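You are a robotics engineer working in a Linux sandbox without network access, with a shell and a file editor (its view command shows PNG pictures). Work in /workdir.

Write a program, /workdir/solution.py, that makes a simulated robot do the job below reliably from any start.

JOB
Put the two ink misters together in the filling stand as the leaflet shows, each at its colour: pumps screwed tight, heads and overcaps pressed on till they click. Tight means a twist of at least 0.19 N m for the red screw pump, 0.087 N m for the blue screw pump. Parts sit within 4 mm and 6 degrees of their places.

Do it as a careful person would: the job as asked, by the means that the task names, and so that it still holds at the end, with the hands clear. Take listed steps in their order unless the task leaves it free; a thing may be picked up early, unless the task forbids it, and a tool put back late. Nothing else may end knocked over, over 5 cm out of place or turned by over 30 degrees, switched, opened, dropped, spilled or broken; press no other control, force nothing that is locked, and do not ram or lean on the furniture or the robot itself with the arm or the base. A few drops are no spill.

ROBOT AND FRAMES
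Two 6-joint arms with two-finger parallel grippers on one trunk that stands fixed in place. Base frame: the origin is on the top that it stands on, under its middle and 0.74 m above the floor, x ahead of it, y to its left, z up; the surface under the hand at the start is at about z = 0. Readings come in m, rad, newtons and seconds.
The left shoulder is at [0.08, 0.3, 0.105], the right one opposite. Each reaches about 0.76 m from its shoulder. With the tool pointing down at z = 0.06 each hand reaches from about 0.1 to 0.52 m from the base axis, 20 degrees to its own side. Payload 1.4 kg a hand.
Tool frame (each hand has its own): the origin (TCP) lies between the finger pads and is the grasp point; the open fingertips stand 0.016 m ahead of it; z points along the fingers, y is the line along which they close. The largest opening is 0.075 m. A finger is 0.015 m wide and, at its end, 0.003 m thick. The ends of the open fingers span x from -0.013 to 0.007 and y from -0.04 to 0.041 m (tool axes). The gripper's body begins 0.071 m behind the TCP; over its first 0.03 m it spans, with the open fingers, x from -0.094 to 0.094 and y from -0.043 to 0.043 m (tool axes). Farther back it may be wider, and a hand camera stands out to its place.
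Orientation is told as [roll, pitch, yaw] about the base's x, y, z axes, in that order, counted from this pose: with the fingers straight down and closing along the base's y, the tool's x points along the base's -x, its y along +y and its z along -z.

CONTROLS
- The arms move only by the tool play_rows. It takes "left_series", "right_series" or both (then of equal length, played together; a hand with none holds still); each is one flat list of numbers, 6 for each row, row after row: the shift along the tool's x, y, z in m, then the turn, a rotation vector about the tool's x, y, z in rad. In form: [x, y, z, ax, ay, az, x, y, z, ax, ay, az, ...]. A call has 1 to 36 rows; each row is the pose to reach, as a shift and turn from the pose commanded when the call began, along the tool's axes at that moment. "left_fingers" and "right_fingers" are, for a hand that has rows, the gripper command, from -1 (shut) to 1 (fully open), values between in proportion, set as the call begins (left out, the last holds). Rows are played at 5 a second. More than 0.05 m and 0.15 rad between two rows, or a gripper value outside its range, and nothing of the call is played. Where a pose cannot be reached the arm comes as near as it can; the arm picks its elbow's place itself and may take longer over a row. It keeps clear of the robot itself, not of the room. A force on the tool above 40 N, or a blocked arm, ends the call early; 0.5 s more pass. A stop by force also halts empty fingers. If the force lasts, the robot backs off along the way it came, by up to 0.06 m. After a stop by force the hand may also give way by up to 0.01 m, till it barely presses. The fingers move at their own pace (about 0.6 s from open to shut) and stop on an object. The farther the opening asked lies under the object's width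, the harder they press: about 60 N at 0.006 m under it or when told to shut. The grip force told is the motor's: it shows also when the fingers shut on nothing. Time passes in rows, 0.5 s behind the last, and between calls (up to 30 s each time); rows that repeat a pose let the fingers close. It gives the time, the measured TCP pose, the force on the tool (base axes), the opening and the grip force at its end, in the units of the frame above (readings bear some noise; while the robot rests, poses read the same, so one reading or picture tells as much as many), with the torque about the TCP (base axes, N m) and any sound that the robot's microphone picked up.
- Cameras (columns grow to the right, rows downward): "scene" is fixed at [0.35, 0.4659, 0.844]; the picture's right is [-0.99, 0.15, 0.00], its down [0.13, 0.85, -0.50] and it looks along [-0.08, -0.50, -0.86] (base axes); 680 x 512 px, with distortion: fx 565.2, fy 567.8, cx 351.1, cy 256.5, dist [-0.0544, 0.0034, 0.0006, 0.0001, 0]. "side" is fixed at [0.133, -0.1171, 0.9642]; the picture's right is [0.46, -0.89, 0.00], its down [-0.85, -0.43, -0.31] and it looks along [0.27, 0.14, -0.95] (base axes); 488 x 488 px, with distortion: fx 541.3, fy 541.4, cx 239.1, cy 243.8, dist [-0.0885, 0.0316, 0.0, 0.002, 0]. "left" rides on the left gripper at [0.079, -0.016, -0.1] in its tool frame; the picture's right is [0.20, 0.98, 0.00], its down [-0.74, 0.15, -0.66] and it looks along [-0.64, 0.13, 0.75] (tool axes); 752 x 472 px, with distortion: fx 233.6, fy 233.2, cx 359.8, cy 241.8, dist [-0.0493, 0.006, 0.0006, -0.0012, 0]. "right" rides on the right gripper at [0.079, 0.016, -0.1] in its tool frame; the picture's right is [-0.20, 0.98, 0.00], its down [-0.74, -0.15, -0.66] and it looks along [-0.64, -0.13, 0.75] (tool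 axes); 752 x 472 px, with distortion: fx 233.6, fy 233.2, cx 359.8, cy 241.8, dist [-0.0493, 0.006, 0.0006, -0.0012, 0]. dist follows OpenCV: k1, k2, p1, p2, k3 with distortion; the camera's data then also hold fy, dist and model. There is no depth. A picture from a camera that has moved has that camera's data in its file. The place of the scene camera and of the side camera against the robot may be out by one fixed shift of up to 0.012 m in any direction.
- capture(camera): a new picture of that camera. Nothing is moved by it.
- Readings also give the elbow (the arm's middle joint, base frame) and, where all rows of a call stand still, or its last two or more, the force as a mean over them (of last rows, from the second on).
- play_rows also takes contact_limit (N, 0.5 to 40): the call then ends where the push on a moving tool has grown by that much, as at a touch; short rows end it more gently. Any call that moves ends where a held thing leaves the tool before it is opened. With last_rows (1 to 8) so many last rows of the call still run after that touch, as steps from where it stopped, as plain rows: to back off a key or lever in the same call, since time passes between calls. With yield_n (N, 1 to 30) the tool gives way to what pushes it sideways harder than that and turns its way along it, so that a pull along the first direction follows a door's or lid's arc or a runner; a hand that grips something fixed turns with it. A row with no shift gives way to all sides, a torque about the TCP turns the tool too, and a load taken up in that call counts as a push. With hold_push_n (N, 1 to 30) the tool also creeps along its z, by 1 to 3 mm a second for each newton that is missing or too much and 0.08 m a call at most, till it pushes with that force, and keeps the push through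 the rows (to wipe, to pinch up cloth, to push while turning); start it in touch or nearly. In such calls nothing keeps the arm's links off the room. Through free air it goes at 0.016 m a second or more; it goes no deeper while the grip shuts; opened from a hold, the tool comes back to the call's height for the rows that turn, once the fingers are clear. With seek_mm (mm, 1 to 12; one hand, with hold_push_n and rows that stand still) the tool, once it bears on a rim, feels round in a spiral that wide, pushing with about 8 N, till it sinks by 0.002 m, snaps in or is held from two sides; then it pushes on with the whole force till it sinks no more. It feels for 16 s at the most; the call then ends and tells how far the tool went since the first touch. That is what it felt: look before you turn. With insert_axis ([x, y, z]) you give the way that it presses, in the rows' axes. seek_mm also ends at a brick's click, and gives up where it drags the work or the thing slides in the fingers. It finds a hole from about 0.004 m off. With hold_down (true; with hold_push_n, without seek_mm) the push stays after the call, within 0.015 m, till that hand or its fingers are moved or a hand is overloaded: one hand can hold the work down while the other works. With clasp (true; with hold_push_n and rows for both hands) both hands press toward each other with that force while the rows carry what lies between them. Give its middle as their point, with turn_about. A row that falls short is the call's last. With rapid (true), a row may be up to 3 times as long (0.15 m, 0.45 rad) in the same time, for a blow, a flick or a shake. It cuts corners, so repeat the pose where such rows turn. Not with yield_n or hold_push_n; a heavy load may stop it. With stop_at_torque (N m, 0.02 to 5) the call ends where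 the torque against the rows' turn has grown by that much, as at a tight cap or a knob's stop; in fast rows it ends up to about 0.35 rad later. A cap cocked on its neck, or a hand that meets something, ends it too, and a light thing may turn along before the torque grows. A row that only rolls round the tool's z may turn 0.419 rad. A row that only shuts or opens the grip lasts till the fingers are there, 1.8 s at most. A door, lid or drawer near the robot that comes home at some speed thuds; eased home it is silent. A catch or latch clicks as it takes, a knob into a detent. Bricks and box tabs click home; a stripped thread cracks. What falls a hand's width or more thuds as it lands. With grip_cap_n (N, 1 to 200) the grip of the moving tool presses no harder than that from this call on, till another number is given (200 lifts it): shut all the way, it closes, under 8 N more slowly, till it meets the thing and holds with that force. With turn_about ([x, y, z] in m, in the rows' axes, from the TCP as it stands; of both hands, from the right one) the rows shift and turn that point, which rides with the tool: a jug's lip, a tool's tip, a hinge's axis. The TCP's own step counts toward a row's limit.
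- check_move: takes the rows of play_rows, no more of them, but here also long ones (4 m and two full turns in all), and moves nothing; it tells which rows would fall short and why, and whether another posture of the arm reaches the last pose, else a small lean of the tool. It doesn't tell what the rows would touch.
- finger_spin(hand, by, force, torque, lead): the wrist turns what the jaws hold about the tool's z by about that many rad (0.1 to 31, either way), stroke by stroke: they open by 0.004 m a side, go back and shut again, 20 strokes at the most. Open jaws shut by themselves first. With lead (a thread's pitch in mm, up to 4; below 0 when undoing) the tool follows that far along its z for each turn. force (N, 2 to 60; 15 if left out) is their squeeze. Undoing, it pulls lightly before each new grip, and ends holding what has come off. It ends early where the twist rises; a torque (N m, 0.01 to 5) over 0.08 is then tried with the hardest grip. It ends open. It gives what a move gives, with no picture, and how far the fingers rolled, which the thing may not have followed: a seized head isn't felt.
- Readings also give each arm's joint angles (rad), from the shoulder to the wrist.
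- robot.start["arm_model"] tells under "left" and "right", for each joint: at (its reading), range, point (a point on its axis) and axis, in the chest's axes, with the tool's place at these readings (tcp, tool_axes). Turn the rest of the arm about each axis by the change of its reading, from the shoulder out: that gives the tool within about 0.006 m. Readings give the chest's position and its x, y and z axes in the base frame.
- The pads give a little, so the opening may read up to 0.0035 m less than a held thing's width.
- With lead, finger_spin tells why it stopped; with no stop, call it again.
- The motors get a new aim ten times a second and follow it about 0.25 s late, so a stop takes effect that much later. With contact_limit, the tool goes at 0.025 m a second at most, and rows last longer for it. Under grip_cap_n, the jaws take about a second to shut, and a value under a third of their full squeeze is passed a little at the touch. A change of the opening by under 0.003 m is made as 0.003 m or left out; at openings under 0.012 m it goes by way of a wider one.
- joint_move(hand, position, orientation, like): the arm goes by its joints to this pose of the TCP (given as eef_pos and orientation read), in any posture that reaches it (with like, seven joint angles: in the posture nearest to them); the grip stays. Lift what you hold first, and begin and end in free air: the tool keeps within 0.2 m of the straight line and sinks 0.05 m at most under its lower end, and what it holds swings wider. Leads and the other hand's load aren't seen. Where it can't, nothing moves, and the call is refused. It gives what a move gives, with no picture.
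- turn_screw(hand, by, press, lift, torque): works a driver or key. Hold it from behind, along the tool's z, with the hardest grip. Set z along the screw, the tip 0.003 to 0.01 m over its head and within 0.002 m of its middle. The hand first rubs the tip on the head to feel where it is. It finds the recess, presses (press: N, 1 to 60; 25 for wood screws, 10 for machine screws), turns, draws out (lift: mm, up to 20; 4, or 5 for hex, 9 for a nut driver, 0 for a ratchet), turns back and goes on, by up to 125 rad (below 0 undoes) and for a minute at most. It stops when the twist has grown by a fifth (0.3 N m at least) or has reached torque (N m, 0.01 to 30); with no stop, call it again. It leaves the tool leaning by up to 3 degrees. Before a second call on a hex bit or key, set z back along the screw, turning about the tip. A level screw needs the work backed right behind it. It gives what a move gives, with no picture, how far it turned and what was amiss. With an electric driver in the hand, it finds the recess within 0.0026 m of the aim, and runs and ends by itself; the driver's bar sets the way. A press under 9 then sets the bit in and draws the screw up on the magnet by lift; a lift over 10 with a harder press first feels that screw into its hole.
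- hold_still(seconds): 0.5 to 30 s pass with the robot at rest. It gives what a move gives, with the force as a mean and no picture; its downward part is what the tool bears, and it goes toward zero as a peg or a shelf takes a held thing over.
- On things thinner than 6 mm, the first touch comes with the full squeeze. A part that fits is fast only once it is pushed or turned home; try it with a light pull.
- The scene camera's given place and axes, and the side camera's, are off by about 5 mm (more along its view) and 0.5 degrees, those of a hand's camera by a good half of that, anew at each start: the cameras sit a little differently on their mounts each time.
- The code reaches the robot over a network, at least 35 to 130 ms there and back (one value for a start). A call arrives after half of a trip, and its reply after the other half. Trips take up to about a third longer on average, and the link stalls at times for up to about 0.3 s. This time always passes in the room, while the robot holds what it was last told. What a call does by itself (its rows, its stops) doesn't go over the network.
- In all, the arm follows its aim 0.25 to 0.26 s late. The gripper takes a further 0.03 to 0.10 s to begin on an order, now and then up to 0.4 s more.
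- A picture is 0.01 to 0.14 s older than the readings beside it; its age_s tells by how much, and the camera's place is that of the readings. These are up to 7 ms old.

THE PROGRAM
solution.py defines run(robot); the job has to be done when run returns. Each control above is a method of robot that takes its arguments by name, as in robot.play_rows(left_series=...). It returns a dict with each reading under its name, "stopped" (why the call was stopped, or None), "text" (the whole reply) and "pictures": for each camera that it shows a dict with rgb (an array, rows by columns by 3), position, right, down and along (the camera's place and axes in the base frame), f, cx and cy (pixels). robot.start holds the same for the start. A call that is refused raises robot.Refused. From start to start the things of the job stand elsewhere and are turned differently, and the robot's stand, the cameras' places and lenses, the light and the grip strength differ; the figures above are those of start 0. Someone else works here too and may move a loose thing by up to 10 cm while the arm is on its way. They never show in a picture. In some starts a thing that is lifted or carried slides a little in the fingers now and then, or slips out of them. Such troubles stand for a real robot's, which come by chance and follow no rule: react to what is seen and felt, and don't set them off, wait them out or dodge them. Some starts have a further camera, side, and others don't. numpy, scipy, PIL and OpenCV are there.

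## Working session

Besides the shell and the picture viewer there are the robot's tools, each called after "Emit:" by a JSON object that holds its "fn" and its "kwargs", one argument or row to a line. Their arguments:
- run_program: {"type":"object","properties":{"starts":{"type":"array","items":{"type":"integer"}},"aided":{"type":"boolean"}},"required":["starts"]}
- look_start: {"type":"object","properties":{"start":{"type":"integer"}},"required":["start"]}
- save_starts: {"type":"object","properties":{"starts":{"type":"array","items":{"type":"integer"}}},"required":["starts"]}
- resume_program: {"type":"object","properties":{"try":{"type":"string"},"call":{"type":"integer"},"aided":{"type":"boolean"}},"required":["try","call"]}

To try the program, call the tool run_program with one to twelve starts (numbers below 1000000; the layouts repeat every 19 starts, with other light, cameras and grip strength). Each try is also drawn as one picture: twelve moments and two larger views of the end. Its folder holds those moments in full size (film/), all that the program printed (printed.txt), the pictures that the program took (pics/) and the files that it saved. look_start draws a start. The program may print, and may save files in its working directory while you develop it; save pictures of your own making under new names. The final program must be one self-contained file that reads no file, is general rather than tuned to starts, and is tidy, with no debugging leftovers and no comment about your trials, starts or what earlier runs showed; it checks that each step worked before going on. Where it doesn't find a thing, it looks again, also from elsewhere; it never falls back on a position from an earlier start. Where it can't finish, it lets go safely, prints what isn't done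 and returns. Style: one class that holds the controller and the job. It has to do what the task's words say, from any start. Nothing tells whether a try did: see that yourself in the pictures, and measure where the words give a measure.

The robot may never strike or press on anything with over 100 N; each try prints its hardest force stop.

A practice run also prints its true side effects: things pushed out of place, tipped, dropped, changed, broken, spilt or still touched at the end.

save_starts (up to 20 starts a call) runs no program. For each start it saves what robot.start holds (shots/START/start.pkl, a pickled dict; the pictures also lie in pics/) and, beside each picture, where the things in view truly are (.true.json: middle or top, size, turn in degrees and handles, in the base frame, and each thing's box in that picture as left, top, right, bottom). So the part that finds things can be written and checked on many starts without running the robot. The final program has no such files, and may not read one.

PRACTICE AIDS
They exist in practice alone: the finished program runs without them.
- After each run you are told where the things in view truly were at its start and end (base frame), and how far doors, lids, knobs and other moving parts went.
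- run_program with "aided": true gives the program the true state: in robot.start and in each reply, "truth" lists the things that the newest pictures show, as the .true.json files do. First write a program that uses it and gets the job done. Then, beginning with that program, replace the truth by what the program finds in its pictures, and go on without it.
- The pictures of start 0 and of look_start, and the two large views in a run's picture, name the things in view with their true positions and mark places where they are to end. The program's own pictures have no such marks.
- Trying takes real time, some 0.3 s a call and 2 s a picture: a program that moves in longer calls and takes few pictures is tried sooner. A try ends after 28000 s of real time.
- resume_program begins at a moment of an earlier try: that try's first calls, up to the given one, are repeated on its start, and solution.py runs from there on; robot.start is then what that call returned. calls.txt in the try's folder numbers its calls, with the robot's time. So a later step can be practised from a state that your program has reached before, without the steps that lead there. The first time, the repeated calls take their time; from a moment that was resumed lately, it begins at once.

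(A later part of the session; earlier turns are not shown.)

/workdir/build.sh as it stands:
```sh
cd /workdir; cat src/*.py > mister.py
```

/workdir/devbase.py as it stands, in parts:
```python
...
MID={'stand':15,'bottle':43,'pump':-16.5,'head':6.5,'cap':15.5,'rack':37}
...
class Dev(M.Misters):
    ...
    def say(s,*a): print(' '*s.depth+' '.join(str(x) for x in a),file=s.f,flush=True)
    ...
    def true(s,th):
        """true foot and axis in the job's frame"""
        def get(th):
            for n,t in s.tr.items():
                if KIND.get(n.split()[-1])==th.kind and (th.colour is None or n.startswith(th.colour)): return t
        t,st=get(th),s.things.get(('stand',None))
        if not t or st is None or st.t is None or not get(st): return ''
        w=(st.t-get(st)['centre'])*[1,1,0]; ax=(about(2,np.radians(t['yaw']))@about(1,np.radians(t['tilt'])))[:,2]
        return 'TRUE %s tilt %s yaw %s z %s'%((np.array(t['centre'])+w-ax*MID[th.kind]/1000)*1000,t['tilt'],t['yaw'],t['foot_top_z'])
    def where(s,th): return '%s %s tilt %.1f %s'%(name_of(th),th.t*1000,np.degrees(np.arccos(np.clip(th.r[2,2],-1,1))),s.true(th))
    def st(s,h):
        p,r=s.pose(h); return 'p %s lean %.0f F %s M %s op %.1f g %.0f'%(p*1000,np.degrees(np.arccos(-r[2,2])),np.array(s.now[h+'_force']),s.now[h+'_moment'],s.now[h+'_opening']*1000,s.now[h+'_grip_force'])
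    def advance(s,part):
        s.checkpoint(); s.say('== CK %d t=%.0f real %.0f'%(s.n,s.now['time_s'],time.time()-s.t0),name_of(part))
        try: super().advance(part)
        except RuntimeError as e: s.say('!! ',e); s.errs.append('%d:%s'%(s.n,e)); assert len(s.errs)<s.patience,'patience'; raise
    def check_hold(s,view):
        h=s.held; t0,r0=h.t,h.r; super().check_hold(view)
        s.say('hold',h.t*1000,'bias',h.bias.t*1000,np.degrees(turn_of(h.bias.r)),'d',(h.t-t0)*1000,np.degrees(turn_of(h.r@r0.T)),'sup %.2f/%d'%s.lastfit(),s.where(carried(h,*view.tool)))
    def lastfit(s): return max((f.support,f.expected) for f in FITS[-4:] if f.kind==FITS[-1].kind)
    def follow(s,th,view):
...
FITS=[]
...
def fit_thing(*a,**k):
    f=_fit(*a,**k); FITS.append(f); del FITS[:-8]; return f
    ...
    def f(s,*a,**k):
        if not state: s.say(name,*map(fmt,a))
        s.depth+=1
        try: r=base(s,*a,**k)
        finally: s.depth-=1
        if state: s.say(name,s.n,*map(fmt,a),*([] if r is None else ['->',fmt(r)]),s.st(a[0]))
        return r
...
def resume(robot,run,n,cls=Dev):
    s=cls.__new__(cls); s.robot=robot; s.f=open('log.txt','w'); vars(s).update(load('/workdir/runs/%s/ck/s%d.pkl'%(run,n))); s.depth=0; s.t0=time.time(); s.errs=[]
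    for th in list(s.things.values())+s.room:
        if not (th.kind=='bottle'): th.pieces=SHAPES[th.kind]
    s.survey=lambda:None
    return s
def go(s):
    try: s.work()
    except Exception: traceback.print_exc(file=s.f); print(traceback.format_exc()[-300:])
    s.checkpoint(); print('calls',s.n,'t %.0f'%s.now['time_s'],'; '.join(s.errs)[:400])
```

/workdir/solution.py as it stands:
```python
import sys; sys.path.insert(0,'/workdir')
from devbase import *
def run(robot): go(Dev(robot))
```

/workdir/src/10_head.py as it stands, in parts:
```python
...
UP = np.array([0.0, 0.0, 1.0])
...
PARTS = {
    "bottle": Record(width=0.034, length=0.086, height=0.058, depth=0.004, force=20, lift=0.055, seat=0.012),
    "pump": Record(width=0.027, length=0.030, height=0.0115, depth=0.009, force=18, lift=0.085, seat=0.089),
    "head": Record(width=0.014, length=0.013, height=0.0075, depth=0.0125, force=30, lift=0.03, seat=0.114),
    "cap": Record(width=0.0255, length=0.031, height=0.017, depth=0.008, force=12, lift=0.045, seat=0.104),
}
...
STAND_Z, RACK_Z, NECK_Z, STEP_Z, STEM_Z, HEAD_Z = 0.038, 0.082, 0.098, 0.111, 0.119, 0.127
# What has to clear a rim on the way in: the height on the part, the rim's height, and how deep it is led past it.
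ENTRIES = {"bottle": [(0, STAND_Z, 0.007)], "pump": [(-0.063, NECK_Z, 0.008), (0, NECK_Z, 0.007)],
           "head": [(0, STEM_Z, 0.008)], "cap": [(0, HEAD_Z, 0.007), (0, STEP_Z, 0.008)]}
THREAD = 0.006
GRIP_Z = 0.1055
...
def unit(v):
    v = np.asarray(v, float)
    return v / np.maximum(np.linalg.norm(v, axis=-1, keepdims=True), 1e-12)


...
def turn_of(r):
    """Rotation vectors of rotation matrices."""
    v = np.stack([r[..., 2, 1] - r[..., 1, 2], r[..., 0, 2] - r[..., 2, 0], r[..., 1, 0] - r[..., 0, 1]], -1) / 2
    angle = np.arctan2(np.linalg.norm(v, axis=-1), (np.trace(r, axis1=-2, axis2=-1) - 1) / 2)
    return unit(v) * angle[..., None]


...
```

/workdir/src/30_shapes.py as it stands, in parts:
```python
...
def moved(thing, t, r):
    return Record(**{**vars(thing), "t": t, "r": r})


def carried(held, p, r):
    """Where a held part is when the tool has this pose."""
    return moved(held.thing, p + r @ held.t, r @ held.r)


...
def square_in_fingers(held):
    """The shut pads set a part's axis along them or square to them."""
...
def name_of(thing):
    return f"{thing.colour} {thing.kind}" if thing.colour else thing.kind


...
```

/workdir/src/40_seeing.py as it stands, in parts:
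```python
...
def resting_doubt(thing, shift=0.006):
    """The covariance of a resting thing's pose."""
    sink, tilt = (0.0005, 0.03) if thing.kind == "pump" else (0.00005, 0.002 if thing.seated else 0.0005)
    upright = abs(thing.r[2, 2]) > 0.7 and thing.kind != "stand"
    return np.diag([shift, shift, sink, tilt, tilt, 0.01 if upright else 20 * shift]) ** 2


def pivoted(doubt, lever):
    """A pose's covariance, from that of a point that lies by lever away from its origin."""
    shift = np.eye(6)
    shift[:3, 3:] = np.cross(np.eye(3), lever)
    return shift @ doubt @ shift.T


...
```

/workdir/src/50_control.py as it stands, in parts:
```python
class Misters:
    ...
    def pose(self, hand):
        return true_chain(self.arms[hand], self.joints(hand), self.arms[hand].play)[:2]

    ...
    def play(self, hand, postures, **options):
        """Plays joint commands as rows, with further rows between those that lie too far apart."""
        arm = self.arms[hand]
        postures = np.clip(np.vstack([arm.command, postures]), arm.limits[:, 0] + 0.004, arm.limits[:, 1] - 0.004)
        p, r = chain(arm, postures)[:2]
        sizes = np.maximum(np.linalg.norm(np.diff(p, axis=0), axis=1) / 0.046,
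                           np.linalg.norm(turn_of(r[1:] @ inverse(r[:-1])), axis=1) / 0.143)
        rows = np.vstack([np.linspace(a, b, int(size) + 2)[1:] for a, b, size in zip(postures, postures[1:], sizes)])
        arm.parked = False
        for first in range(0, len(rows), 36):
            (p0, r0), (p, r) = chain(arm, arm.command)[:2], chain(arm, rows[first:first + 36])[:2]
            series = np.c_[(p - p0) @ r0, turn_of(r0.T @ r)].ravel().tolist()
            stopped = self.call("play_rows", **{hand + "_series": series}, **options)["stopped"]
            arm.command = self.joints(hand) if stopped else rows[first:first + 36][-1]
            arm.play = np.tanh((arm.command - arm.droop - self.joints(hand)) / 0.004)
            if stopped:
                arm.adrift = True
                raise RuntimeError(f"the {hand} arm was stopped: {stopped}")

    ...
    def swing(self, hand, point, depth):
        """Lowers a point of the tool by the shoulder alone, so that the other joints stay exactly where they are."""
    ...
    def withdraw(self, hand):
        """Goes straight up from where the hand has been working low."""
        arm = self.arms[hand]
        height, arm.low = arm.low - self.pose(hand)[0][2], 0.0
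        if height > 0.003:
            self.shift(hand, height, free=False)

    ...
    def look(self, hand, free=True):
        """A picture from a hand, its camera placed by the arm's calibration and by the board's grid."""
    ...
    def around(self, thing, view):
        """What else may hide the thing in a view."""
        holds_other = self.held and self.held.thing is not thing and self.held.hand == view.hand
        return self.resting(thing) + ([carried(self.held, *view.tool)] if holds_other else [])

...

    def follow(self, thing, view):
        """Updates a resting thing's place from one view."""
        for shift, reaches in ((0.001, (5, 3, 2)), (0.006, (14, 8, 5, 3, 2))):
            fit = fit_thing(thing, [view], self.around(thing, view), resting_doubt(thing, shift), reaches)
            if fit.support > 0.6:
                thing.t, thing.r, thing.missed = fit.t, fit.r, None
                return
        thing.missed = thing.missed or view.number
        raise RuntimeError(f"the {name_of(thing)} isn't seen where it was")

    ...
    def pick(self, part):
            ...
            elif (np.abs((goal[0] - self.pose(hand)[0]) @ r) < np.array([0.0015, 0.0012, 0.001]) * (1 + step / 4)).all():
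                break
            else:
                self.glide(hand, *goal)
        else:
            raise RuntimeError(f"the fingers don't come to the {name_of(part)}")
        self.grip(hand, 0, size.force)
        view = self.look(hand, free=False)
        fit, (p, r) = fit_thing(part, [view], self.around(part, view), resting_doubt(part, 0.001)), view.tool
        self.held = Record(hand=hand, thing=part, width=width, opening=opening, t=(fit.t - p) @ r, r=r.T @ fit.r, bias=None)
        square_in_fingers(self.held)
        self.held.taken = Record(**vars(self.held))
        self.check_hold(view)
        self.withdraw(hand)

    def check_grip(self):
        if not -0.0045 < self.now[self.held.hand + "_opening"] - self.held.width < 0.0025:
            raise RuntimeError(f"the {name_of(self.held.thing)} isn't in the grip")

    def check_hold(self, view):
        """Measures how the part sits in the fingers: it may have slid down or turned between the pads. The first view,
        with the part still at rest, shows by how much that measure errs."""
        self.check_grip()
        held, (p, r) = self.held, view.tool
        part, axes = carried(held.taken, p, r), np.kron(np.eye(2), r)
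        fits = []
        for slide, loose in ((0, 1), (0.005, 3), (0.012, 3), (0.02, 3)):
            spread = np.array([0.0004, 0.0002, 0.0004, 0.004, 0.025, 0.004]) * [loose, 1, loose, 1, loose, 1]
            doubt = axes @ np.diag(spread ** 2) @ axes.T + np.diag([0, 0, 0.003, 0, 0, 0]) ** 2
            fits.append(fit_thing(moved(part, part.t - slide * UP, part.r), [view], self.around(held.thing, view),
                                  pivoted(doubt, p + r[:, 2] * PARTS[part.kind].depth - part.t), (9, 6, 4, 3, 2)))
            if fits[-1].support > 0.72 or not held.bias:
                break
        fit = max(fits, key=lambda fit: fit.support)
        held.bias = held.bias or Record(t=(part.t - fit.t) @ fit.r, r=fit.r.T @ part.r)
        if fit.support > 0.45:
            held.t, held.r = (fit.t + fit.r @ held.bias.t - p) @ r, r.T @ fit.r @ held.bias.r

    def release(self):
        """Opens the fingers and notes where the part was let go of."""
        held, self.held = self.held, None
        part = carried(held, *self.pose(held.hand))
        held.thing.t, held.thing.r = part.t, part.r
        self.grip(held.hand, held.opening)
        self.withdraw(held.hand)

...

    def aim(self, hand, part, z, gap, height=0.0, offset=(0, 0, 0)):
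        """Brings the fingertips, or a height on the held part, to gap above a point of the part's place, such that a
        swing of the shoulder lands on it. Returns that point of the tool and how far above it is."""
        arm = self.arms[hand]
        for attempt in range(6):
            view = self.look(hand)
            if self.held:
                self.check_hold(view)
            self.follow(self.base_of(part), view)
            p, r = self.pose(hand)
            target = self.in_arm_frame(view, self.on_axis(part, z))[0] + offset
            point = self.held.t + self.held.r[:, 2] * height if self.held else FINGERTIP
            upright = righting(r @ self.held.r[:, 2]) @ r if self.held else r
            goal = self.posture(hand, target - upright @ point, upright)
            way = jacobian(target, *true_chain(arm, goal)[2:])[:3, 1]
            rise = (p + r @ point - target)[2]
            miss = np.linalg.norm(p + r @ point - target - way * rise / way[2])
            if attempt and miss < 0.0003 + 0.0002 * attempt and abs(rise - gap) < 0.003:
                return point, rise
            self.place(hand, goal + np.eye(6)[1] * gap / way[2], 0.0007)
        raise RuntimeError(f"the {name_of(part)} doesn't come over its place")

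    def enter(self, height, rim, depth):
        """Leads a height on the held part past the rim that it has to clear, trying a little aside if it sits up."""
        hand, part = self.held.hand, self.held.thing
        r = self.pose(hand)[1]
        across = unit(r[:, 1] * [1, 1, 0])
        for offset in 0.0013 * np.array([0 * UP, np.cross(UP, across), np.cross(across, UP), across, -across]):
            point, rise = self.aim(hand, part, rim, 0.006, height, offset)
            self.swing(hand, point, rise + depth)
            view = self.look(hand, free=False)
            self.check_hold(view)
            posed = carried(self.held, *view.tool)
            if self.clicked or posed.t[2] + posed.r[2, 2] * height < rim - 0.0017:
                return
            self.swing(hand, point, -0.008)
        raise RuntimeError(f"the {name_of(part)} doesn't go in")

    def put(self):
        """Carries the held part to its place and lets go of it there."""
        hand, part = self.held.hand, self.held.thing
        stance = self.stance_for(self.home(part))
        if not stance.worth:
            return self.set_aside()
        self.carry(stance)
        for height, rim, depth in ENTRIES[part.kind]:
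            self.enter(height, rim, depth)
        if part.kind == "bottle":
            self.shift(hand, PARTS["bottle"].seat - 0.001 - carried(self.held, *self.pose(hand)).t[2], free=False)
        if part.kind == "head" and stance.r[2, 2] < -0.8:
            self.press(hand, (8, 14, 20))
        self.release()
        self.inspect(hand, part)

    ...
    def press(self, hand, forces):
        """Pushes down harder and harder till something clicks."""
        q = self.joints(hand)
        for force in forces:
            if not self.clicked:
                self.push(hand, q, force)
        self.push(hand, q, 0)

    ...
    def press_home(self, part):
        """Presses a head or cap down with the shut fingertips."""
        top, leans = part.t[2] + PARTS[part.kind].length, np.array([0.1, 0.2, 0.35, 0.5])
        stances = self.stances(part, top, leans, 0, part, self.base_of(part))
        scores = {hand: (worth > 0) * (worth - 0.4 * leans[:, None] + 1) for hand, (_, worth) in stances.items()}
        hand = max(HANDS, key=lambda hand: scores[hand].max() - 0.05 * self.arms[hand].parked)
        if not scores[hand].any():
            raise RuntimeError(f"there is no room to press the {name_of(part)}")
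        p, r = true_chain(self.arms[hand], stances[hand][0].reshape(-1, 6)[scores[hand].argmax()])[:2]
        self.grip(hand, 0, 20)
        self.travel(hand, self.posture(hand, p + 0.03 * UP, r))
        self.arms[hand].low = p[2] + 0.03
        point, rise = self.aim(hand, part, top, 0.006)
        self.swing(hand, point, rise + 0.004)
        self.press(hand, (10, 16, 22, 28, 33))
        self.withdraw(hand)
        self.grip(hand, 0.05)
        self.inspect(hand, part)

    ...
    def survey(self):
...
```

View /workdir/view/a.png

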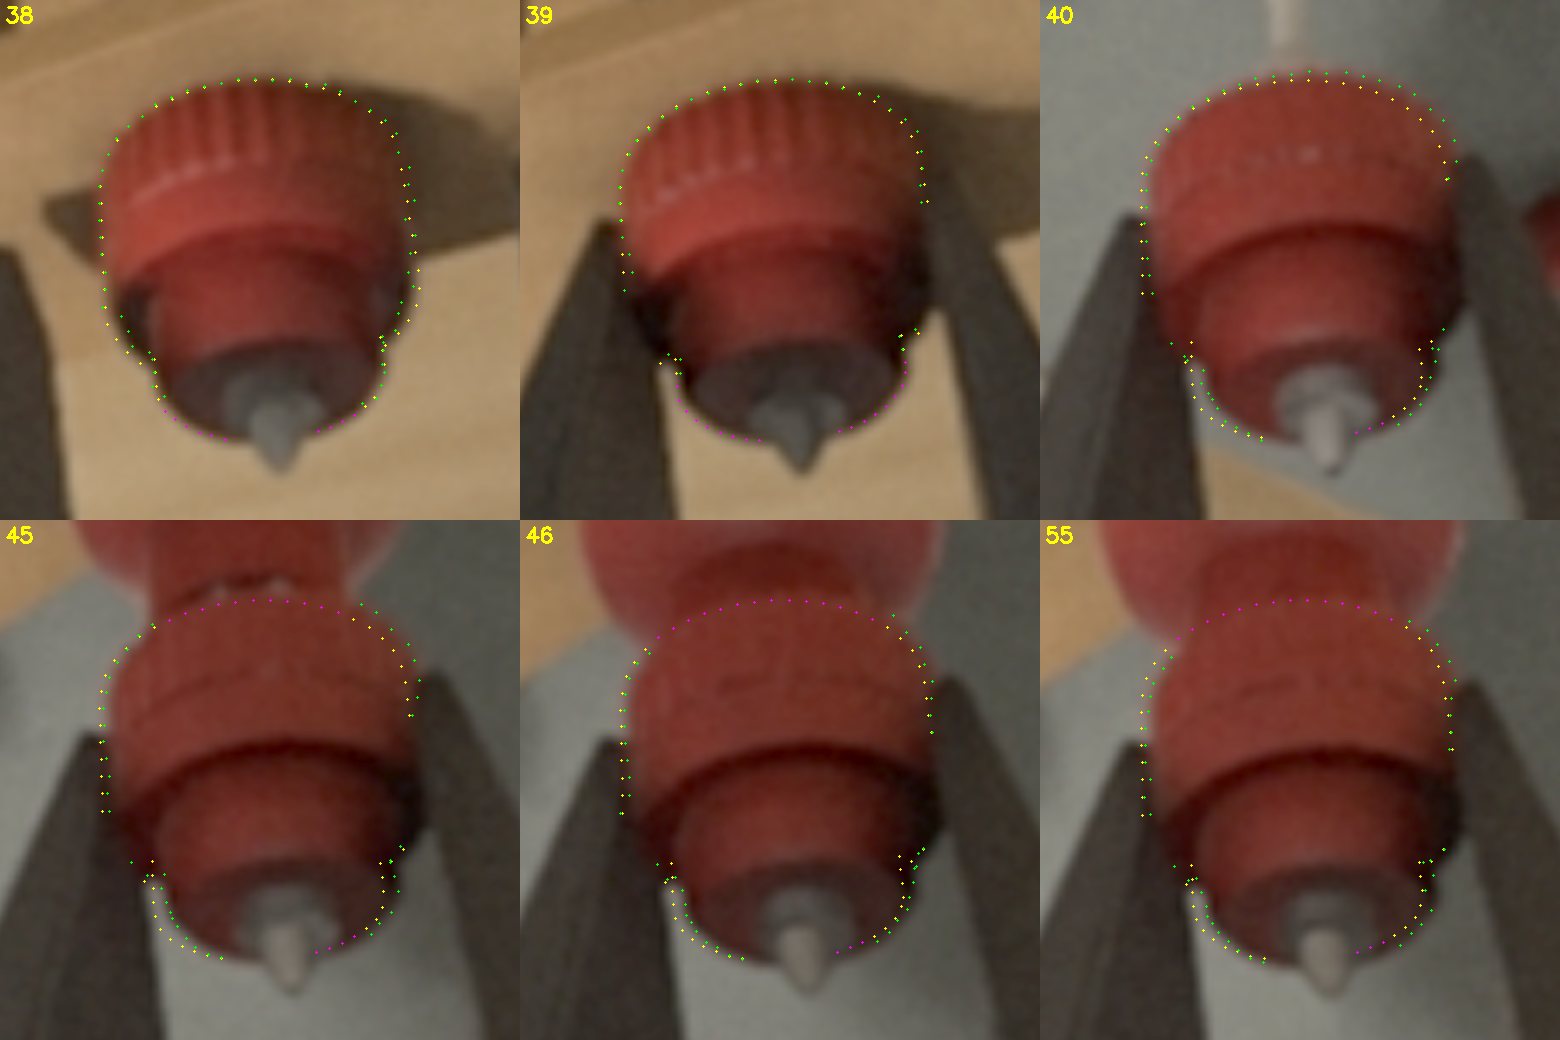

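```bash
cd /workdir && for r in 009 010 011 012; do echo "--- $r"; tail -n +3 runs/${r}_start0/solution.py | cut -c1-190 | head -22; grep "TRUE.*red screw\| Y " runs/${r}_start0/log.txt | cut -c1-190 | head -8; done
```

```text
--- 009
def run(robot):
    b=resume(robot,'006_start0',Lab)
    W=np.array([-0.005,0,0])
    try:
        b.tell('red spray bottle','stand')
        h='right'
        B=np.array([0.323,-0.105,0.008])+W
        H=np.array([0.2703,0.0626,0.014])+W
        b.best(h,B+[0,0,0.06]); b.best(h,H+[0,0,0.1]); b.best(h,H+[0,0,0.11],0.3,lh=1.05)
        r=hand_pose(-0.4)
        b.go(h,B+[0,0,0.13],r,True); b.look(h)
        b.glide(h,B+[0,0,0.062],r); b.rep(h,B+[0,0,0.062],r)
        b.settle(h,b.line(h,B+[0,0,0.062],r),1.5); b.rep(h,B+[0,0,0.062],r); b.look(h)
        b.grip(h,0,15,7); b.rep(h,B+[0,0,0.062],r); b.look(h,False); b.tell('red spray bottle',cam=None)
        b.glide(h,B+[0,0,0.105],r); b.rep(h,B+[0,0,0.105],r); b.look(h);  b.tell('red spray bottle',cam=None)
        b.go(h,H+[0,0,0.096],r,True); b.look(h); b.tell('red spray bottle',cam=None)
        for z in (0.088,0.08,0.072,0.064,0.06,0.056):
            b.glide(h,H+[0,0,z],r,0.004); b.rep(h,H+[0,0,z],r)
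        b.look(h,False); b.tell('red spray bottle',cam=None)
        b.grip(h,0.06); b.look(h); b.tell('red spray bottle',cam=None)
    finally: b.dump()
--- 010
def run(robot):
    b=resume(robot,'009_start0',Lab)
    W=np.array([-0.005,0,0])
    try:
        h='right'
        H=np.array([0.2703,0.0626,0.012])+W
        r=hand_pose(-0.4)
        b.settle(h,b.line(h,H+[0,0,0.062],r),1.5); b.rep(h,H+[0,0,0.062],r)
        b.grip(h,0,30,7); b.rep(h)
        for a in (-0.3,-0.2,-0.1,0.0):
            b.glide(h,H+[0,0,0.062],hand_pose(a)); b.rep(h,H+[0,0,0.062],hand_pose(a)); b.say(b.arms[h].command-b.joints(h))
            b.look(h,False); b.tell('red spray bottle','stand',cam=None)
        b.grip(h,0.06); 
        b.go(h,H+[0,0,0.115],hand_pose(-0.4))
        P=np.array([0.425,-0.173,0.082])+W
        for l in (0,0.2,0.4,0.6):
            b.best(h,P+[0,0,0.085],l,lh=0.33)
        r=hand_pose(0.33,0.5)
        b.go(h,P+[-0.05,0.05,0.085],r)
        b.go(h,P+[0,0,0.012]-r[:,2]*0.05,r,True); b.look(h)
        b.glide(h,P+[0,0,0.017],r); b.settle(h,b.line(h,P+[0,0,0.017],r),1.5); b.rep(h,P+[0,0,0.017],r); b.look(h)
        b.grip(h,0,15,7); b.rep(h); b.look(h,False); b.tell('red screw',cam=None)
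  TRUE {'name': 'red screw pump', 'centre': [0.425, -0.173, 0.066], 'yaw': -90.0, 'tilt': 0, 'foot_top_z': [0.019, 0.112]}
  TRUE {'name': 'red screw pump', 'centre': [0.424, -0.174, 0.135], 'yaw': -90.0, 'tilt': 0, 'foot_top_z': [0.088, 0.182]}
--- 011
def run(robot):
    b=resume(robot,'010_start0',Lab)
    W=np.array([-0.005,0,0])
    try:
        h='right'
        H=np.array([0.2706,0.0622,0.012])+W
        r=hand_pose(1.0,0.5)
        b.go(h,np.array([0.4,-0.15,0.19]),hand_pose(0.33,0.5))
        T=lambda z:H*[1,1,0]+[0,0,z+0.0185]+0.0015*np.array([np.cos(1),np.sin(1),0])
        b.go(h,T(0.172),r,True); b.look(h); b.tell('red s',cam=None)
        for z in (0.15,0.125,0.105):
            b.glide(h,T(z),r); b.rep(h,T(z),r)
        b.settle(h,b.line(h,T(0.105),r),1.5); b.rep(h,T(0.105),r); b.look(h); b.tell('red s',cam=None)
        for z in (0.1,0.096,0.092,0.088,0.084):
            b.glide(h,T(z),r,0.003); b.rep(h,T(z),r)
        b.look(h,False); b.tell('red s',cam=None)
        b.grip(h,0.05); b.look(h,False); b.tell('red s',cam=None)
        b.go(h,T(0.1)-0.02*r[:,2],r); b.look(h); b.tell('red s',cam=None)
    finally: b.dump()
  TRUE {'name': 'red screw pump', 'centre': [0.267, 0.062, 0.154], 'yaw': -51.0, 'tilt': 1, 'foot_top_z': [0.107, 0.201]}
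  TRUE {'name': 'red screw pump', 'centre': [0.27, 0.061, 0.087], 'yaw': -51.0, 'tilt': 1, 'foot_top_z': [0.04, 0.133]}
  TRUE {'name': 'red screw pump', 'centre': [0.271, 0.063, 0.078], 'yaw': -51.0, 'tilt': 0, 'foot_top_z': [0.032, 0.125]}
  TRUE {'name': 'red screw pump', 'centre': [0.271, 0.063, 0.078], 'yaw': -51.0, 'tilt': 0, 'foot_top_z': [0.032, 0.125]}
  TRUE {'name': 'red screw pump', 'centre': [0.271, 0.063, 0.078], 'yaw': -51.0, 'tilt': 0, 'foot_top_z': [0.032, 0.125]}
--- 012
def run(robot):
    b=resume(robot,'011_start0',Lab)
    W=np.array([-0.005,0,0])
    try:
        H=np.array([0.271,0.0628,0.0])+W
        b.go('right',[0.26,0.02,0.18],hand_pose(1.0,0.4))
        b.go('right',[0.25,-0.15,0.17],hand_pose(1.0,0.2))
        h='left'
        b.best(h,H+[0,0,0.15])
        r=hand_pose(-0.85)
        b.grip(h,0.045)
        b.go(h,H+[0,0,0.15],r,True); b.look(h)
        b.glide(h,H+[0,0,0.113],r); b.settle(h,b.line(h,H+[0,0,0.113],r),1.5); b.rep(h,H+[0,0,0.113],r); b.look(h)
        for i in range(3):
            rep=b.call('finger_spin',hand=h,by=4.0,force=15,lead=3,torque=0.25); b.say(rep['text']); b.rep(h)
            b.look(h,False); b.tell('red s',cam=None)
    finally: b.dump()
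  TRUE {'name': 'red screw pump', 'centre': [0.271, 0.064, 0.078], 'yaw': 85.0, 'tilt': 0, 'foot_top_z': [0.032, 0.125]}
  TRUE {'name': 'red screw pump', 'centre': [0.27, 0.062, 0.078], 'yaw': -143.0, 'tilt': 0, 'foot_top_z': [0.031, 0.125]}
  TRUE {'name': 'red screw pump', 'centre': [0.271, 0.063, 0.078], 'yaw': -9.0, 'tilt': 0, 'foot_top_z': [0.031, 0.124]}
```

```bash
cd /workdir && python3 - <<'E'
p='src/10_head.py'; s=open(p).read()
a=s.index("# What has to clear"); b=s.index("THREAD =")
s=s[:a]+'''# What has to clear a rim on the way in: the height on the part, the rim's height, how closely it is aimed, how deep it
# is led, with what push, and how far below the rim it is then.
ENTRIES = {"bottle": [(0, STAND_Z, 0.0006, 0.008, 0, 0.003)],
           "pump": [(-0.063, NECK_Z, 0.0015, 0.009, 0, 0.002), (0, NECK_Z, 0.0006, 0.005, 7, 0.0017)],
           "head": [(0, STEM_Z, 0.0004, 0.008, 0, 0.0017)],
           "cap": [(0, HEAD_Z, 0.0012, 0.007, 0, 0.002), (0, STEP_Z, 0.0006, 0.008, 0, 0.0017)]}
'''+s[b:]
open(p,'w').write(s)
p='src/40_seeing.py'; s=open(p).read()
s=s.replace('''    sink, tilt = (0.0005, 0.03) if thing.kind == "pump" else (0.00005, 0.002 if thing.seated else 0.0005)
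    upright = abs(thing.r[2, 2]) > 0.7 and thing.kind != "stand"
''','''    upright = abs(thing.r[2, 2]) > 0.7 and thing.kind != "stand"
    sink, tilt = (0.0005, 0.03) if thing.kind == "pump" and not upright else (0.00005, 0.002 if thing.seated else 0.0005)
''')
open(p,'w').write(s)
p='src/50_control.py'; s=open(p).read()
a=s.index("        fit, (p, r) = fit_thing(part, [view], self.around(part, view), resting_doubt(part, 0.001)), view.tool"); b=s.index("    def check_grip")
s=s[:a]+'''        fit, (p, r) = fit_thing(part, [view], self.around(part, view), resting_doubt(part, 0.001)), view.tool
        held = self.held = Record(hand=hand, thing=part, width=width, opening=opening, t=(fit.t - p) @ r, r=r.T @ fit.r)
        self.check_grip()
        square_in_fingers(held)
        posed = carried(held, p, r)
        fit = self.fit_held(posed, view, 1)
        held.seen, held.bias = relative(fit, view.t, view.r), relative(posed, fit.t, fit.r)
        self.withdraw(hand)

'''+s[b:]
a=s.index("    def check_hold"); b=s.index("    def release")
s=s[:a]+'''    def fit_held(self, posed, view, play):
        """The held part as a view shows it, given some play to slide down and to turn between the pads."""
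        (p, r), axes = view.tool, np.kron(np.eye(2), view.tool[1])
        spread = np.array([0.0004, 0.0002, 0.0004, 0.004, 0.025, 0.004]) * [play, 1, play, 1, play, 1]
        doubt = axes @ np.diag(spread ** 2) @ axes.T + np.diag([0, 0, 0.003 * min(play, 1), 0, 0, 0]) ** 2
        return fit_thing(posed, [view], self.around(self.held.thing, view),
                         pivoted(doubt, p + r[:, 2] * PARTS[posed.kind].depth - posed.t), (9, 6, 4, 3, 2) if play >= 1 else (2,))

    def check_hold(self, view):
        """Looks whether the part has slid in the fingers. The picture taken at the grip tells how far such a fit errs."""
        self.check_grip()
        held = self.held
        posed = carried(held.seen, view.t, view.r)
        needed = max(self.fit_held(posed, view, 0.1).support + 0.1, 0.45)
        for slide, play in ((0, 1), (0.005, 3), (0.012, 3), (0.02, 3)):
            if needed < 0.8:
                fit = self.fit_held(moved(posed, posed.t - slide * UP, posed.r), view, play)
                if fit.support > needed:
                    held.seen, needed = relative(fit, view.t, view.r), fit.support + 0.03
        posed = carried(held.seen, view.t, view.r)
        found = relative(carried(held.bias, posed.t, posed.r), *view.tool)
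        held.t, held.r = found.t, found.r

'''+s[b:]
s=s.replace("def aim(self, hand, part, z, gap, height=0.0, offset=(0, 0, 0)):","def aim(self, hand, part, z, tolerance, height=0.0, offset=(0, 0, 0)):")
s=s.replace('''a height on the held part, to gap above a point''','''a height on the held part, closely above a point''')
s=s.replace('''        arm = self.arms[hand]
        for attempt in range(6):
            view = self.look(hand)
            if self.held:''','''        arm, gap = self.arms[hand], 0.006
        for attempt in range(6):
            view = self.look(hand)
            if self.held:''')
s=s.replace("if attempt and miss < 0.0003 + 0.0002 * attempt and","if attempt and miss < tolerance + 0.0002 * attempt and")
s=s.replace("point, rise = self.aim(hand, part, top, 0.006)","point, rise = self.aim(hand, part, top, 0.001)")
a=s.index("    def enter"); b=s.index("    def put")
s=s[:a]+'''    def enter(self, height, rim, tolerance, depth, force, needed):
        """Leads a height on the held part past the rim that it has to clear, trying a little aside if it sits up."""
        hand, part = self.held.hand, self.held.thing
        across = unit(self.pose(hand)[1][:, 1] * [1, 1, 0])
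        for offset in 0.0013 * np.array([0 * UP, np.cross(UP, across), np.cross(across, UP), across, -across]):
            point, rise = self.aim(hand, part, rim, tolerance, height, offset)
            self.swing(hand, point, rise + depth)
            if force:
                self.press(hand, [force])
            view = self.look(hand, free=False)
            self.check_hold(view)
            posed = carried(self.held, *view.tool)
            if self.clicked or posed.t[2] + posed.r[2, 2] * height < rim - needed:
                return
            self.swing(hand, point, -0.008)
        raise RuntimeError(f"the {name_of(part)} doesn't go in")

'''+s[b:]
s=s.replace('''        for height, rim, depth in ENTRIES[part.kind]:
            self.enter(height, rim, depth)''','''        for entry in ENTRIES[part.kind]:
            self.enter(*entry)''')
open(p,'w').write(s)
p='src/30_shapes.py'; s=open(p).read()
s=s.replace('''def carried(held, p, r):
    """Where a held part is when the tool has this pose."""
''','''def relative(thing, p, r):
    """A thing's pose in the frame of what carries it."""
    return Record(thing=thing, t=(thing.t - p) @ r, r=r.T @ thing.r)


def carried(held, p, r):
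    """Where a thing is when what carries it has this pose."""
''')
open(p,'w').write(s)
p='devbase.py'; s=open(p).read()
a=s.index("    def check_hold"); b=s.index("    def follow")
s=s[:a]+'''    def check_hold(s,view):
        h=s.held; t0,r0,seen=h.t,h.r,h.seen; del FITS[:]; super().check_hold(view)
        s.say('hold',*(['SLID',(h.t-t0)*1000,np.degrees(turn_of(h.r@r0.T))] if h.seen is not seen else []),'sup',' '.join('%.2f'%f.support for f in FITS),'/%d'%FITS[0].expected,s.where(carried(h,*view.tool)))
'''+s[b:]
s=s.replace("p %s lean %.0f F %s M %s op %.1f g %.0f","p %s l%.0f F %s Mz %s op %.1f g%.0f").replace("s.now[h+'_moment'],s.now","s.now[h+'_moment'][2],s.now")
s=s.replace("'TRUE %s tilt %s yaw %s z %s'%((np.array(t['centre'])+w-ax*MID[th.kind]/1000)*1000,t['tilt'],t['yaw'],t['foot_top_z'])","'TRUE %s t%s y%.0f'%((np.array(t['centre'])+w-ax*MID[th.kind]/1000)*1000,t['tilt'],t['yaw'])")
s=s.replace("'%s %s tilt %.1f %s'%(name_of(th),","'%s %s t%.1f %s'%(name_of(th),")
open(p,'w').write(s)
E
sh build.sh
cat > res.sh <<'E'
cat > /workdir/solution.py <<F
import sys; sys.path.insert(0,'/workdir')
from devbase import *
def run(robot):
    s=resume(robot,'$1',$2); s.patience=${3:-2}; go(s)
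F
E
cat > fresh.sh <<'E'
cat > /workdir/solution.py <<F
import sys; sys.path.insert(0,'/workdir')
from devbase import *
def run(robot):
    s=Dev(robot); s.patience=${1:-2}; go(s)
F
E
cat > lg.sh <<'E'
# lg.sh run from to : condensed log between checkpoints
awk -v a=$2 -v b=${3:-99999} '/== CK/{f=($3>=a && $3<b)} f' /workdir/runs/$1*/log.txt | grep -v "follow d.*stand\|^ *look #[0-9]* call [0-9]* [a-z]* *$\|^ *place\|^ *aim\|^ *enter" | cut -c1-170
E
sh res.sh 025_start0 98
```

```text
(no output)
```

Emit:
{"fn": "resume_program", "kwargs": {
  "try": "025_start0",
  "call": 98,
  "aided": true
}}

```text
start 0: the program crashed; ended at 235 s after 0 calls; force stops 0; side effects: none; picture: runs/026_start0/film.png
truly, at the start (base frame, m): filling stand middle [0.315, 0.053, 0.023], turned -2.0 degrees; red spray bottle middle [0.323, -0.105, 0.051], turned 79.0 degrees; blue spray bottle middle [0.385, 0.134, 0.051], turned -104.0 degrees; red screw pump middle [0.425, -0.173, 0.066], turned -90.0 degrees; red spray head middle [0.349, -0.038, 0.015], turned -115.0 degrees; red overcap middle [0.366, 0.292, 0.021], turned -88.0 degrees; blue screw pump middle [0.425, -0.107, 0.066], turned -90.0 degrees; blue spray head middle [0.287, 0.266, 0.015], turned 109.0 degrees; blue overcap middle [0.473, -0.001, 0.021], turned 166.0 degrees; pump rack middle [0.425, -0.14, 0.045], turned -90.0 degrees; mister project board middle [0.355, 0.1, 0.004], turned -90.0 degrees; mister leaflet middle [0.629, 0.09, 0.133], turned -91.0 degrees; folded teal t-shirt middle [0.326, -0.704, 0.01], turned -91.0 degrees; folded teal t-shirt middle [0.321, -0.709, 0.03], turned -89.0 degrees
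truly, at the end (base frame, m): filling stand middle [0.315, 0.053, 0.023], turned -2.0 degrees; red spray bottle middle [0.27, 0.062, 0.055], turned 108.0 degrees; blue spray bottle middle [0.361, 0.059, 0.055], turned -114.0 degrees; red screw pump middle [0.425, -0.173, 0.066], turned -90.0 degrees; red spray head middle [0.349, -0.038, 0.015], turned -115.0 degrees; red overcap middle [0.366, 0.292, 0.021], turned -88.0 degrees; blue screw pump middle [0.425, -0.107, 0.066], turned -90.0 degrees; blue spray head middle [0.287, 0.266, 0.015], turned 109.0 degrees; blue overcap middle [0.473, -0.001, 0.021], turned 166.0 degrees; mister project board middle [0.355, 0.1, 0.004], turned -90.0 degrees; pump rack middle [0.425, -0.14, 0.045], turned -90.0 degrees; mister leaflet middle [0.629, 0.09, 0.133], turned -91.0 degrees; folded teal t-shirt middle [0.321, -0.709, 0.03], turned -89.0 degrees; folded teal t-shirt middle [0.326, -0.704, 0.01], turned -91.0 degrees
one); s.dump('s%d.pkl'%s.n,d)
                                                                                                         ~~~~~~^^^^^^^^^^^^^^^^^
  File "/workdir/devbase.py", line 45, in dump
    p.dump(d)
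    ~~~~~~^^^
AttributeError: Can't get local object 'resume.<locals>.<lambda>'

Traceback (most recent call last):
  File "solution.py", line 4, in run
    s=resume(robot,'025_start0',98); s.patience=2; go(s)
                                                   ~~^^^
  File "/workdir/devbase.py", line 107, in go
    s.checkpoint(); print('calls',s.n,'t %.0f'%s.now['time_s'],'; '.join(s.errs)[:400])
    ~~~~~~~~~~~~^^
  File "/workdir/devbase.py", line 47, in checkpoint
    d={k:v for k,v in vars(s).items() if k not in ('robot','f')}; d['now']=dict(d['now'],pictures=None); s.dump('s%d.pkl'%s.n,d)
                                                                                                         ~~~~~~^^^^^^^^^^^^^^^^^
  File "/workdir/devbase.py", line 45, in dump
    p.dump(d)
    ~~~~~~^^^
AttributeError: Can't get local object 'resume.<locals>.<lambda>'
```

```bash
cd /workdir && python3 - <<'E'
p='devbase.py'; s=open(p).read()
s=s.replace("    s.survey=lambda:None\n","")
s=s.replace("    def advance(s,part):","    def survey(s):\n        if not s.things: super().survey()\n    def advance(s,part):")
open(p,'w').write(s)
E
grep -n "CK" runs/025_start0/log.txt | head
```

```text
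45:== CK 38 t=50 real 57 red bottle
62:== CK 50 t=101 real 92 red bottle
89:== CK 67 t=153 real 139 red bottle
90:== CK 67 t=153 real 139 blue bottle
111:== CK 83 t=196 real 172 blue bottle
138:== CK 98 t=235 real 218 blue bottle
139:== CK 98 t=235 real 218 red pump
157:== CK 110 t=265 real 242 red pump
266:== CK 176 t=475 real 444 red pump
```

Emit:
{"fn": "resume_program", "kwargs": {
  "try": "025_start0",
  "call": 98,
  "aided": true
}}

```text
start 0: the program ran to its end; ended at 1304 s after 407 calls; force stops 0; side effects: none; picture: runs/027_start0/film.png
truly, at the start (base frame, m): filling stand middle [0.315, 0.053, 0.023], turned -2.0 degrees; red spray bottle middle [0.323, -0.105, 0.051], turned 79.0 degrees; blue spray bottle middle [0.385, 0.134, 0.051], turned -104.0 degrees; red screw pump middle [0.425, -0.173, 0.066], turned -90.0 degrees; red spray head middle [0.349, -0.038, 0.015], turned -115.0 degrees; red overcap middle [0.366, 0.292, 0.021], turned -88.0 degrees; blue screw pump middle [0.425, -0.107, 0.066], turned -90.0 degrees; blue spray head middle [0.287, 0.266, 0.015], turned 109.0 degrees; blue overcap middle [0.473, -0.001, 0.021], turned 166.0 degrees; pump rack middle [0.425, -0.14, 0.045], turned -90.0 degrees; mister project board middle [0.355, 0.1, 0.004], turned -90.0 degrees; mister leaflet middle [0.629, 0.09, 0.133], turned -91.0 degrees; folded teal t-shirt middle [0.326, -0.704, 0.01], turned -91.0 degrees; folded teal t-shirt middle [0.321, -0.709, 0.03], turned -89.0 degrees
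truly, at the end (base frame, m): filling stand middle [0.315, 0.053, 0.023], turned -3.0 degrees; red spray bottle middle [0.271, 0.064, 0.055], turned -111.0 degrees; blue spray bottle middle [0.362, 0.058, 0.055], turned -57.0 degrees; red screw pump middle [0.271, 0.064, 0.072], turned 122.0 degrees; red spray head middle [0.271, 0.064, 0.121], turned -16.0 degrees; red overcap middle [0.366, 0.292, 0.021], turned -88.0 degrees; blue screw pump middle [0.362, 0.058, 0.072], turned -2.0 degrees; blue spray head middle [0.287, 0.266, 0.015], turned 109.0 degrees; blue overcap middle [0.473, -0.001, 0.021], turned 166.0 degrees; mister project board middle [0.355, 0.1, 0.004], turned -90.0 degrees; pump rack middle [0.425, -0.14, 0.045], turned -90.0 degrees; folded teal t-shirt middle [0.321, -0.709, 0.03], turned -89.0 degrees; folded teal t-shirt middle [0.326, -0.704, 0.01], turned -91.0 degrees; mister leaflet middle [0.629, 0.09, 0.133], turned -91.0 degrees
workdir/devbase.py", line 65, in advance
    except RuntimeError as e: s.say('!! ',e); s.errs.append('%d:%s'%(s.n,e)); assert len(s.errs)<s.patience,'patience'; raise
                                                                                     ^^^^^^^^^^^^^^^^^^^^^^
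AssertionError: patience

calls 505 t 1304 492:the blue head isn't seen where it was; 505:the blue head isn't seen where it was
```

```bash
cd /workdir; grep "CK" runs/027_start0/log.txt; sh lg.sh 027 0 | grep -v "^ *glide\|^ *fly\|follow d.*bottle\|^ *push\|^ *grip" | head -90
```

```text
== CK 98 t=235 real 0 red pump
== CK 112 t=267 real 24 red pump
== CK 131 t=310 real 65 red pump
== CK 223 t=554 real 256 blue pump
== CK 236 t=590 real 282 blue pump
== CK 272 t=686 real 380 blue pump
== CK 449 t=1158 real 744 red head
== CK 449 t=1158 real 744 red head
== CK 462 t=1188 real 768 red head
== CK 483 t=1250 real 827 red head
== CK 483 t=1250 real 827 blue head
== CK 483 t=1250 real 827 blue head
== CK 495 t=1281 real 847 blue head
== CK 98 t=235 real 0 red pump
pick red_pump
 follow d [-0.1  0.1 -0. ] sup 0.89/62 red pump [ 420.1 -172.7   82.4] t1.0 TRUE [ 420.2 -172.8   82.5] t0 y-90
 follow d [-0.2  0.1 -0. ] sup 0.84/65 red pump [ 419.9 -172.7   82.4] t1.0 TRUE [ 420.2 -172.8   82.5] t0 y-90
 follow d [-0.1 -0.1 -0. ] sup 0.66/67 red pump [ 419.8 -172.8   82.4] t1.0 TRUE [ 420.2 -172.8   82.5] t0 y-90
 follow d [-0.1  0.2 -0. ] sup 0.65/66 red pump [ 419.7 -172.6   82.4] t1.0 TRUE [ 420.2 -172.8   82.5] t0 y-90
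== CK 112 t=267 real 24 red pump
put
   hold sup 0.81 /54 red pump [269.5  64.  191.3] t2.6 TRUE [271.2  64.8 191.5] t4 y-21
   hold sup 0.81 /54 red pump [263.9  62.3 166.5] t0.7 TRUE [264.7  63.  166.5] t2 y-21
  swing 118 right [25.   0.7 77.5] 0.01449 p [263.6  61.4 173.5] l19 F [-0.2 -0.3  0.3] Mz -0.02 op 26.0 g16
  hold sup 0.82 /54 red pump [264.8  63.9 155.4] t1.0 TRUE [265.2  64.2 155.5] t0 y-21
   hold sup 0.82 /54 red pump [264.7  63.8 155.2] t0.9 TRUE [265.2  64.2 155.5] t0 y-21
   hold sup 0.75 /43 red pump [264.3  62.3 103.4] t0.8 TRUE [265.7  63.  103.5] t2 y-20
  swing 125 right [ 3.5  0.4 18.3] 0.01041 p [263.7  59.3 113.3] l19 F [-1.1 -1.5  0.4] Mz -0.02 op 26.0 g16
  hold sup 0.77 /37 red pump [264.5  62.6  95.1] t0.3 TRUE [265.2  63.2  95.5] t0 y-20
 release
 inspect sup 0.77/45 red pump [264.8  63.   96. ] t0.1 TRUE [265.2  63.2  94.5] t0 y-20
== CK 131 t=310 real 65 red pump
screw red_pump
 inspect sup 0.83/44 red pump [264.9  62.9  95.9] t0.1 TRUE [265.2  63.2  94.5] t0 y-20
 stroke 149 left red_pump . 8 0.3 -> 0.04 p [262.   63.2 130.8] l14 F [-0.5  1.9 -0.8] Mz -0.05 op 46.4 g0
 inspect sup 0.82/47 red pump [266.3  62.   94.8] t0.1 TRUE [267.2  62.2  93.5] t0 y-170
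 stroke 162 left red_pump . 8 0.3 -> 0.06 p [263.7  62.4 130.1] l14 F [-1.6  1.6 -1.6] Mz -0.01 op 46.4 g0
 inspect sup 0.82/46 red pump [266.6  61.4  93.6] t0.1 TRUE [267.2  61.2  92.5] t0 y41
 stroke 174 left red_pump . 8 0.3 -> 0.09 p [263.4  61.  128.9] l14 F [-2.1  2.2 -1.3] Mz -0.03 op 46.4 g0
 inspect sup 0.81/46 red pump [266.4  61.4  92.4] t0.2 TRUE [267.2  61.2  91.5] t0 y-108
 stroke 186 left red_pump . 8 0.3 -> 0.06 p [264.   60.  127.2] l14 F [-1.2  1.7 -2. ] Mz -0.03 op 46.0 g0
 inspect sup 0.83/46 red pump [266.3  61.5  91.3] t0.1 TRUE [266.2  62.2  90.5] t0 y103
 stroke 198 left red_pump . 8 0.3 -> 0.05 p [263.9  60.9 125.6] l14 F [-1.4  1.4 -0.8] Mz -0.01 op 46.0 g0
 inspect sup 0.84/44 red pump [266.6  62.7  90.3] t0.1 TRUE [267.2  63.2  89.5] t0 y-46
 stroke 210 left red_pump . 8 0.3 -> 0.16 p [264.3  62.9 124.7] l14 F [-1.9  1.7 -1.1] Mz -0.01 op 46.0 g0
 inspect sup 0.80/46 red pump [266.8  63.1  90.1] t0.1 TRUE [267.2  63.2  89.5] t0 y166
 stroke 221 left red_pump . 27 0.3 -> 0.3 p [263.8  63.2 125.2] l14 F [-1.   2.  -1.3] Mz -0.06 op 46.0 g0
 inspect sup 0.80/46 red pump [266.6  63.9  89.9] t0.1 TRUE [267.2  64.2  88.5] t0 y123
== CK 223 t=554 real 256 blue pump
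pick blue_pump
 follow d [ 0.2 -0.1  0. ] sup 0.86/64 blue pump [ 420.1 -107.    82.6] t0.4 TRUE [ 420.2 -106.8   82.5] t0 y-90
 follow d [-0.1 -0.   0. ] sup 0.86/66 blue pump [ 420.  -107.    82.6] t0.4 TRUE [ 420.2 -106.8   82.5] t0 y-90
 follow d [-0.5 -0.3 -0. ] sup 0.69/66 blue pump [ 419.5 -107.3   82.6] t0.4 TRUE [ 420.2 -106.8   82.5] t0 y-90
== CK 236 t=590 real 282 blue pump
put
   hold sup 0.83 /55 blue pump [358.1  57.  187. ] t1.1 TRUE [359.3  58.  186.5] t1 y-60
   hold sup 0.85 /55 blue pump [355.3  58.4 167.2] t0.9 TRUE [356.3  59.  166.5] t1 y-60
  swing 243 right [36.3  0.4 72. ] 0.01524 p [354.2  56.7 168. ] l29 F [-1.1 -1.4 -1.8] Mz 0.03 op 25.6 g15
  hold sup 0.86 /54 blue pump [356.5  60.  150.3] t1.2 TRUE [357.3  60.  149.5] t1 y-60
   hold sup 0.85 /54 blue pump [356.5  60.  150.4] t1.2 TRUE [357.3  60.  149.5] t1 y-60
   hold sup 0.83 /42 blue pump [356.   59.7 104.2] t0.8 TRUE [357.3  60.  103.5] t1 y-60
   hold sup 0.82 /43 blue pump [356.9  58.5 104.2] t0.9 TRUE [358.3  59.  103.5] t1 y-60
  swing 253 right [ 5.   0.7 17.3] 0.01122 p [354.6  54.6 115.5] l30 F [-0.6 -1.5  1.3] Mz 0.0 op 25.6 g15
  hold sup 0.86 /42 blue pump [357.   58.9  98.5] t0.2 TRUE [357.2  59.2  98.5] t0 y-60
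  swing 257 right [ 5.   0.7 17.3] -0.008 p [354.7  54.1 129.4] l32 F [0.6 1.1 0.9] Mz -0.01 op 25.6 g15
   hold sup 0.86 /53 blue pump [357.   58.8 111.6] t1.9 TRUE [358.5  59.7 111.5] t2 y-60
   hold sup 0.82 /45 blue pump [356.5  57.  105.7] t0.9 TRUE [357.3  58.  105.5] t1 y-60
   hold sup 0.85 /43 blue pump [355.4  58.1 104.2] t0.7 TRUE [356.3  59.  103.5] t1 y-60
  swing 266 right [ 4.9  0.3 17.8] 0.01119 p [352.4  54.4 112.7] l29 F [-2.4 -2.2  0.7] Mz 0.0 op 25.6 g15
  hold sup 0.85 /41 blue pump [355.5  58.1  95.4] t0.4 TRUE [356.3  58.   94.5] t1 y-60
 release
 inspect sup 0.82/46 blue pump [355.6  57.8  95.5] t0.1 TRUE [356.2  58.2  94.5] t0 y-60
== CK 272 t=686 real 380 blue pump
screw blue_pump
 inspect sup 0.81/44 blue pump [355.5  57.6  95.7] t0.1 TRUE [356.2  58.2  94.5] t0 y-60
 stroke 289 left blue_pump . 8 0.197 -> 0.04 p [353.3  56.1 130.6] l15 F [-1.6  2.  -2.2] Mz -0.05 op 46.4 g0
 inspect sup 0.80/47 blue pump [356.4  57.7  94.7] t0.0 TRUE [357.2  58.2  94.5] t0 y-179
 stroke 300 left blue_pump . 8 0.197 -> 0.06 p [355.3  56.9 130.5] l15 F [-1.3  1.8 -1.9] Mz -0.05 op 46.4 g0
 inspect sup 0.84/45 blue pump [356.5  57.7  93.8] t0.1 TRUE [357.2  58.2  93.5] t0 y62
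 stroke 313 left blue_pump . 8 0.197 -> 0.05 p [354.3  56.9 130.9] l15 F [-2.3  2.1 -1.8] Mz 0.0 op 46.4 g0
 inspect sup 0.83/44 blue pump [356.4  57.6  92.8] t0.1 TRUE [357.2  58.2  92.5] t0 y-57
 stroke 327 left blue_pump . 8 0.197 -> 0.07 p [354.3  55.7 129.8] l15 F [-2.1  1.8 -1. ] Mz 0.0 op 46.4 g0
 inspect sup 0.80/45 blue pump [356.4  57.7  92. ] t0.0 TRUE [357.2  58.2  91.5] t0 y-177
 stroke 340 left blue_pump . 8 0.197 -> 0.04 p [355.1  57.5 128.6] l15 F [-2.3  1.7 -0.8] Mz 0.0 op 46.4 g0
 inspect sup 0.84/43 blue pump [356.4  58.   91.2] t0.0 TRUE [357.2  58.2  90.5] t0 y64
 stroke 351 left blue_pump . 8 0.197 -> 0.03 p [354.3  58.  128. ] l15 F [-1.8  1.4 -1.4] Mz -0.04 op 46.4 g0
 inspect sup 0.83/43 blue pump [356.4  57.9  90.2] t0.1 TRUE [357.2  58.2  89.5] t0 y-55
 stroke 365 left blue_pump . 8 0.197 -> 0.07 p [355.6  56.8 128.1] l15 F [-1.4  2.1 -0.9] Mz -0.03 op 46.0 g0
 inspect sup 0.81/44 blue pump [356.7  59.6  90. ] t0.1 TRUE [357.2  60.2  88.5] t0 y-175
 stroke 382 left blue_pump . 17.73 0.197 -> 0.16 p [354.3  59.3 127. ] l15 F [-2.3  2.3 -1.2] Mz -0.03 op 46.0 g0
 inspect sup 0.83/44 blue pump [356.3  57.8  89.7] t0.1 TRUE [357.2  58.2  88.5] t0 y67
 stroke 399 left blue_pump . 21.73 0.197 -> 0.16 p [355.1  57.4 127.3] l15 F [-1.7  1.7 -2. ] Mz 0.01 op 46.0 g0
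 inspect sup 0.80/44 blue pump [356.5  59.4  89.8] t0.1 TRUE [357.2  59.2  88.5] t0 y-51
 stroke 416 left blue_pump . 25.73 0.197 -> 0.15 p [355.1  58.1 129.6] l15 F [-2.5  2.2 -0.4] Mz -0.04 op 46.0 g0
 inspect sup 0.83/44 blue pump [355.5  57.8  89.7] t0.0 TRUE [356.2  58.2  88.5] t0 y-170
 stroke 434 left blue_pump . 29.73 0.197 -> 0.18 p [353.2  57.6 128.4] l15 F [-1.9  1.6 -1. ] Mz 0.02 op 46.0 g0
 inspect sup 0.82/43 blue pump [356.3  57.1  89.8] t0.1 TRUE [357.2  57.2  88.5] t0 y71
 stroke 447 left blue_pump . 33 0.197 -> 0.2 p [353.9  55.4 128.5] l15 F [-2.5  1.9 -1.4] Mz -0.02 op 46.4 g0
 inspect sup 0.78/44 blue pump [356.7  58.1  89.8] t0.1 TRUE [357.2  58.2  88.5] t0 y-2
== CK 449 t=1158 real 744 red head
tell_ends red_head
== CK 449 t=1158 real 744 red head
pick red_head
```

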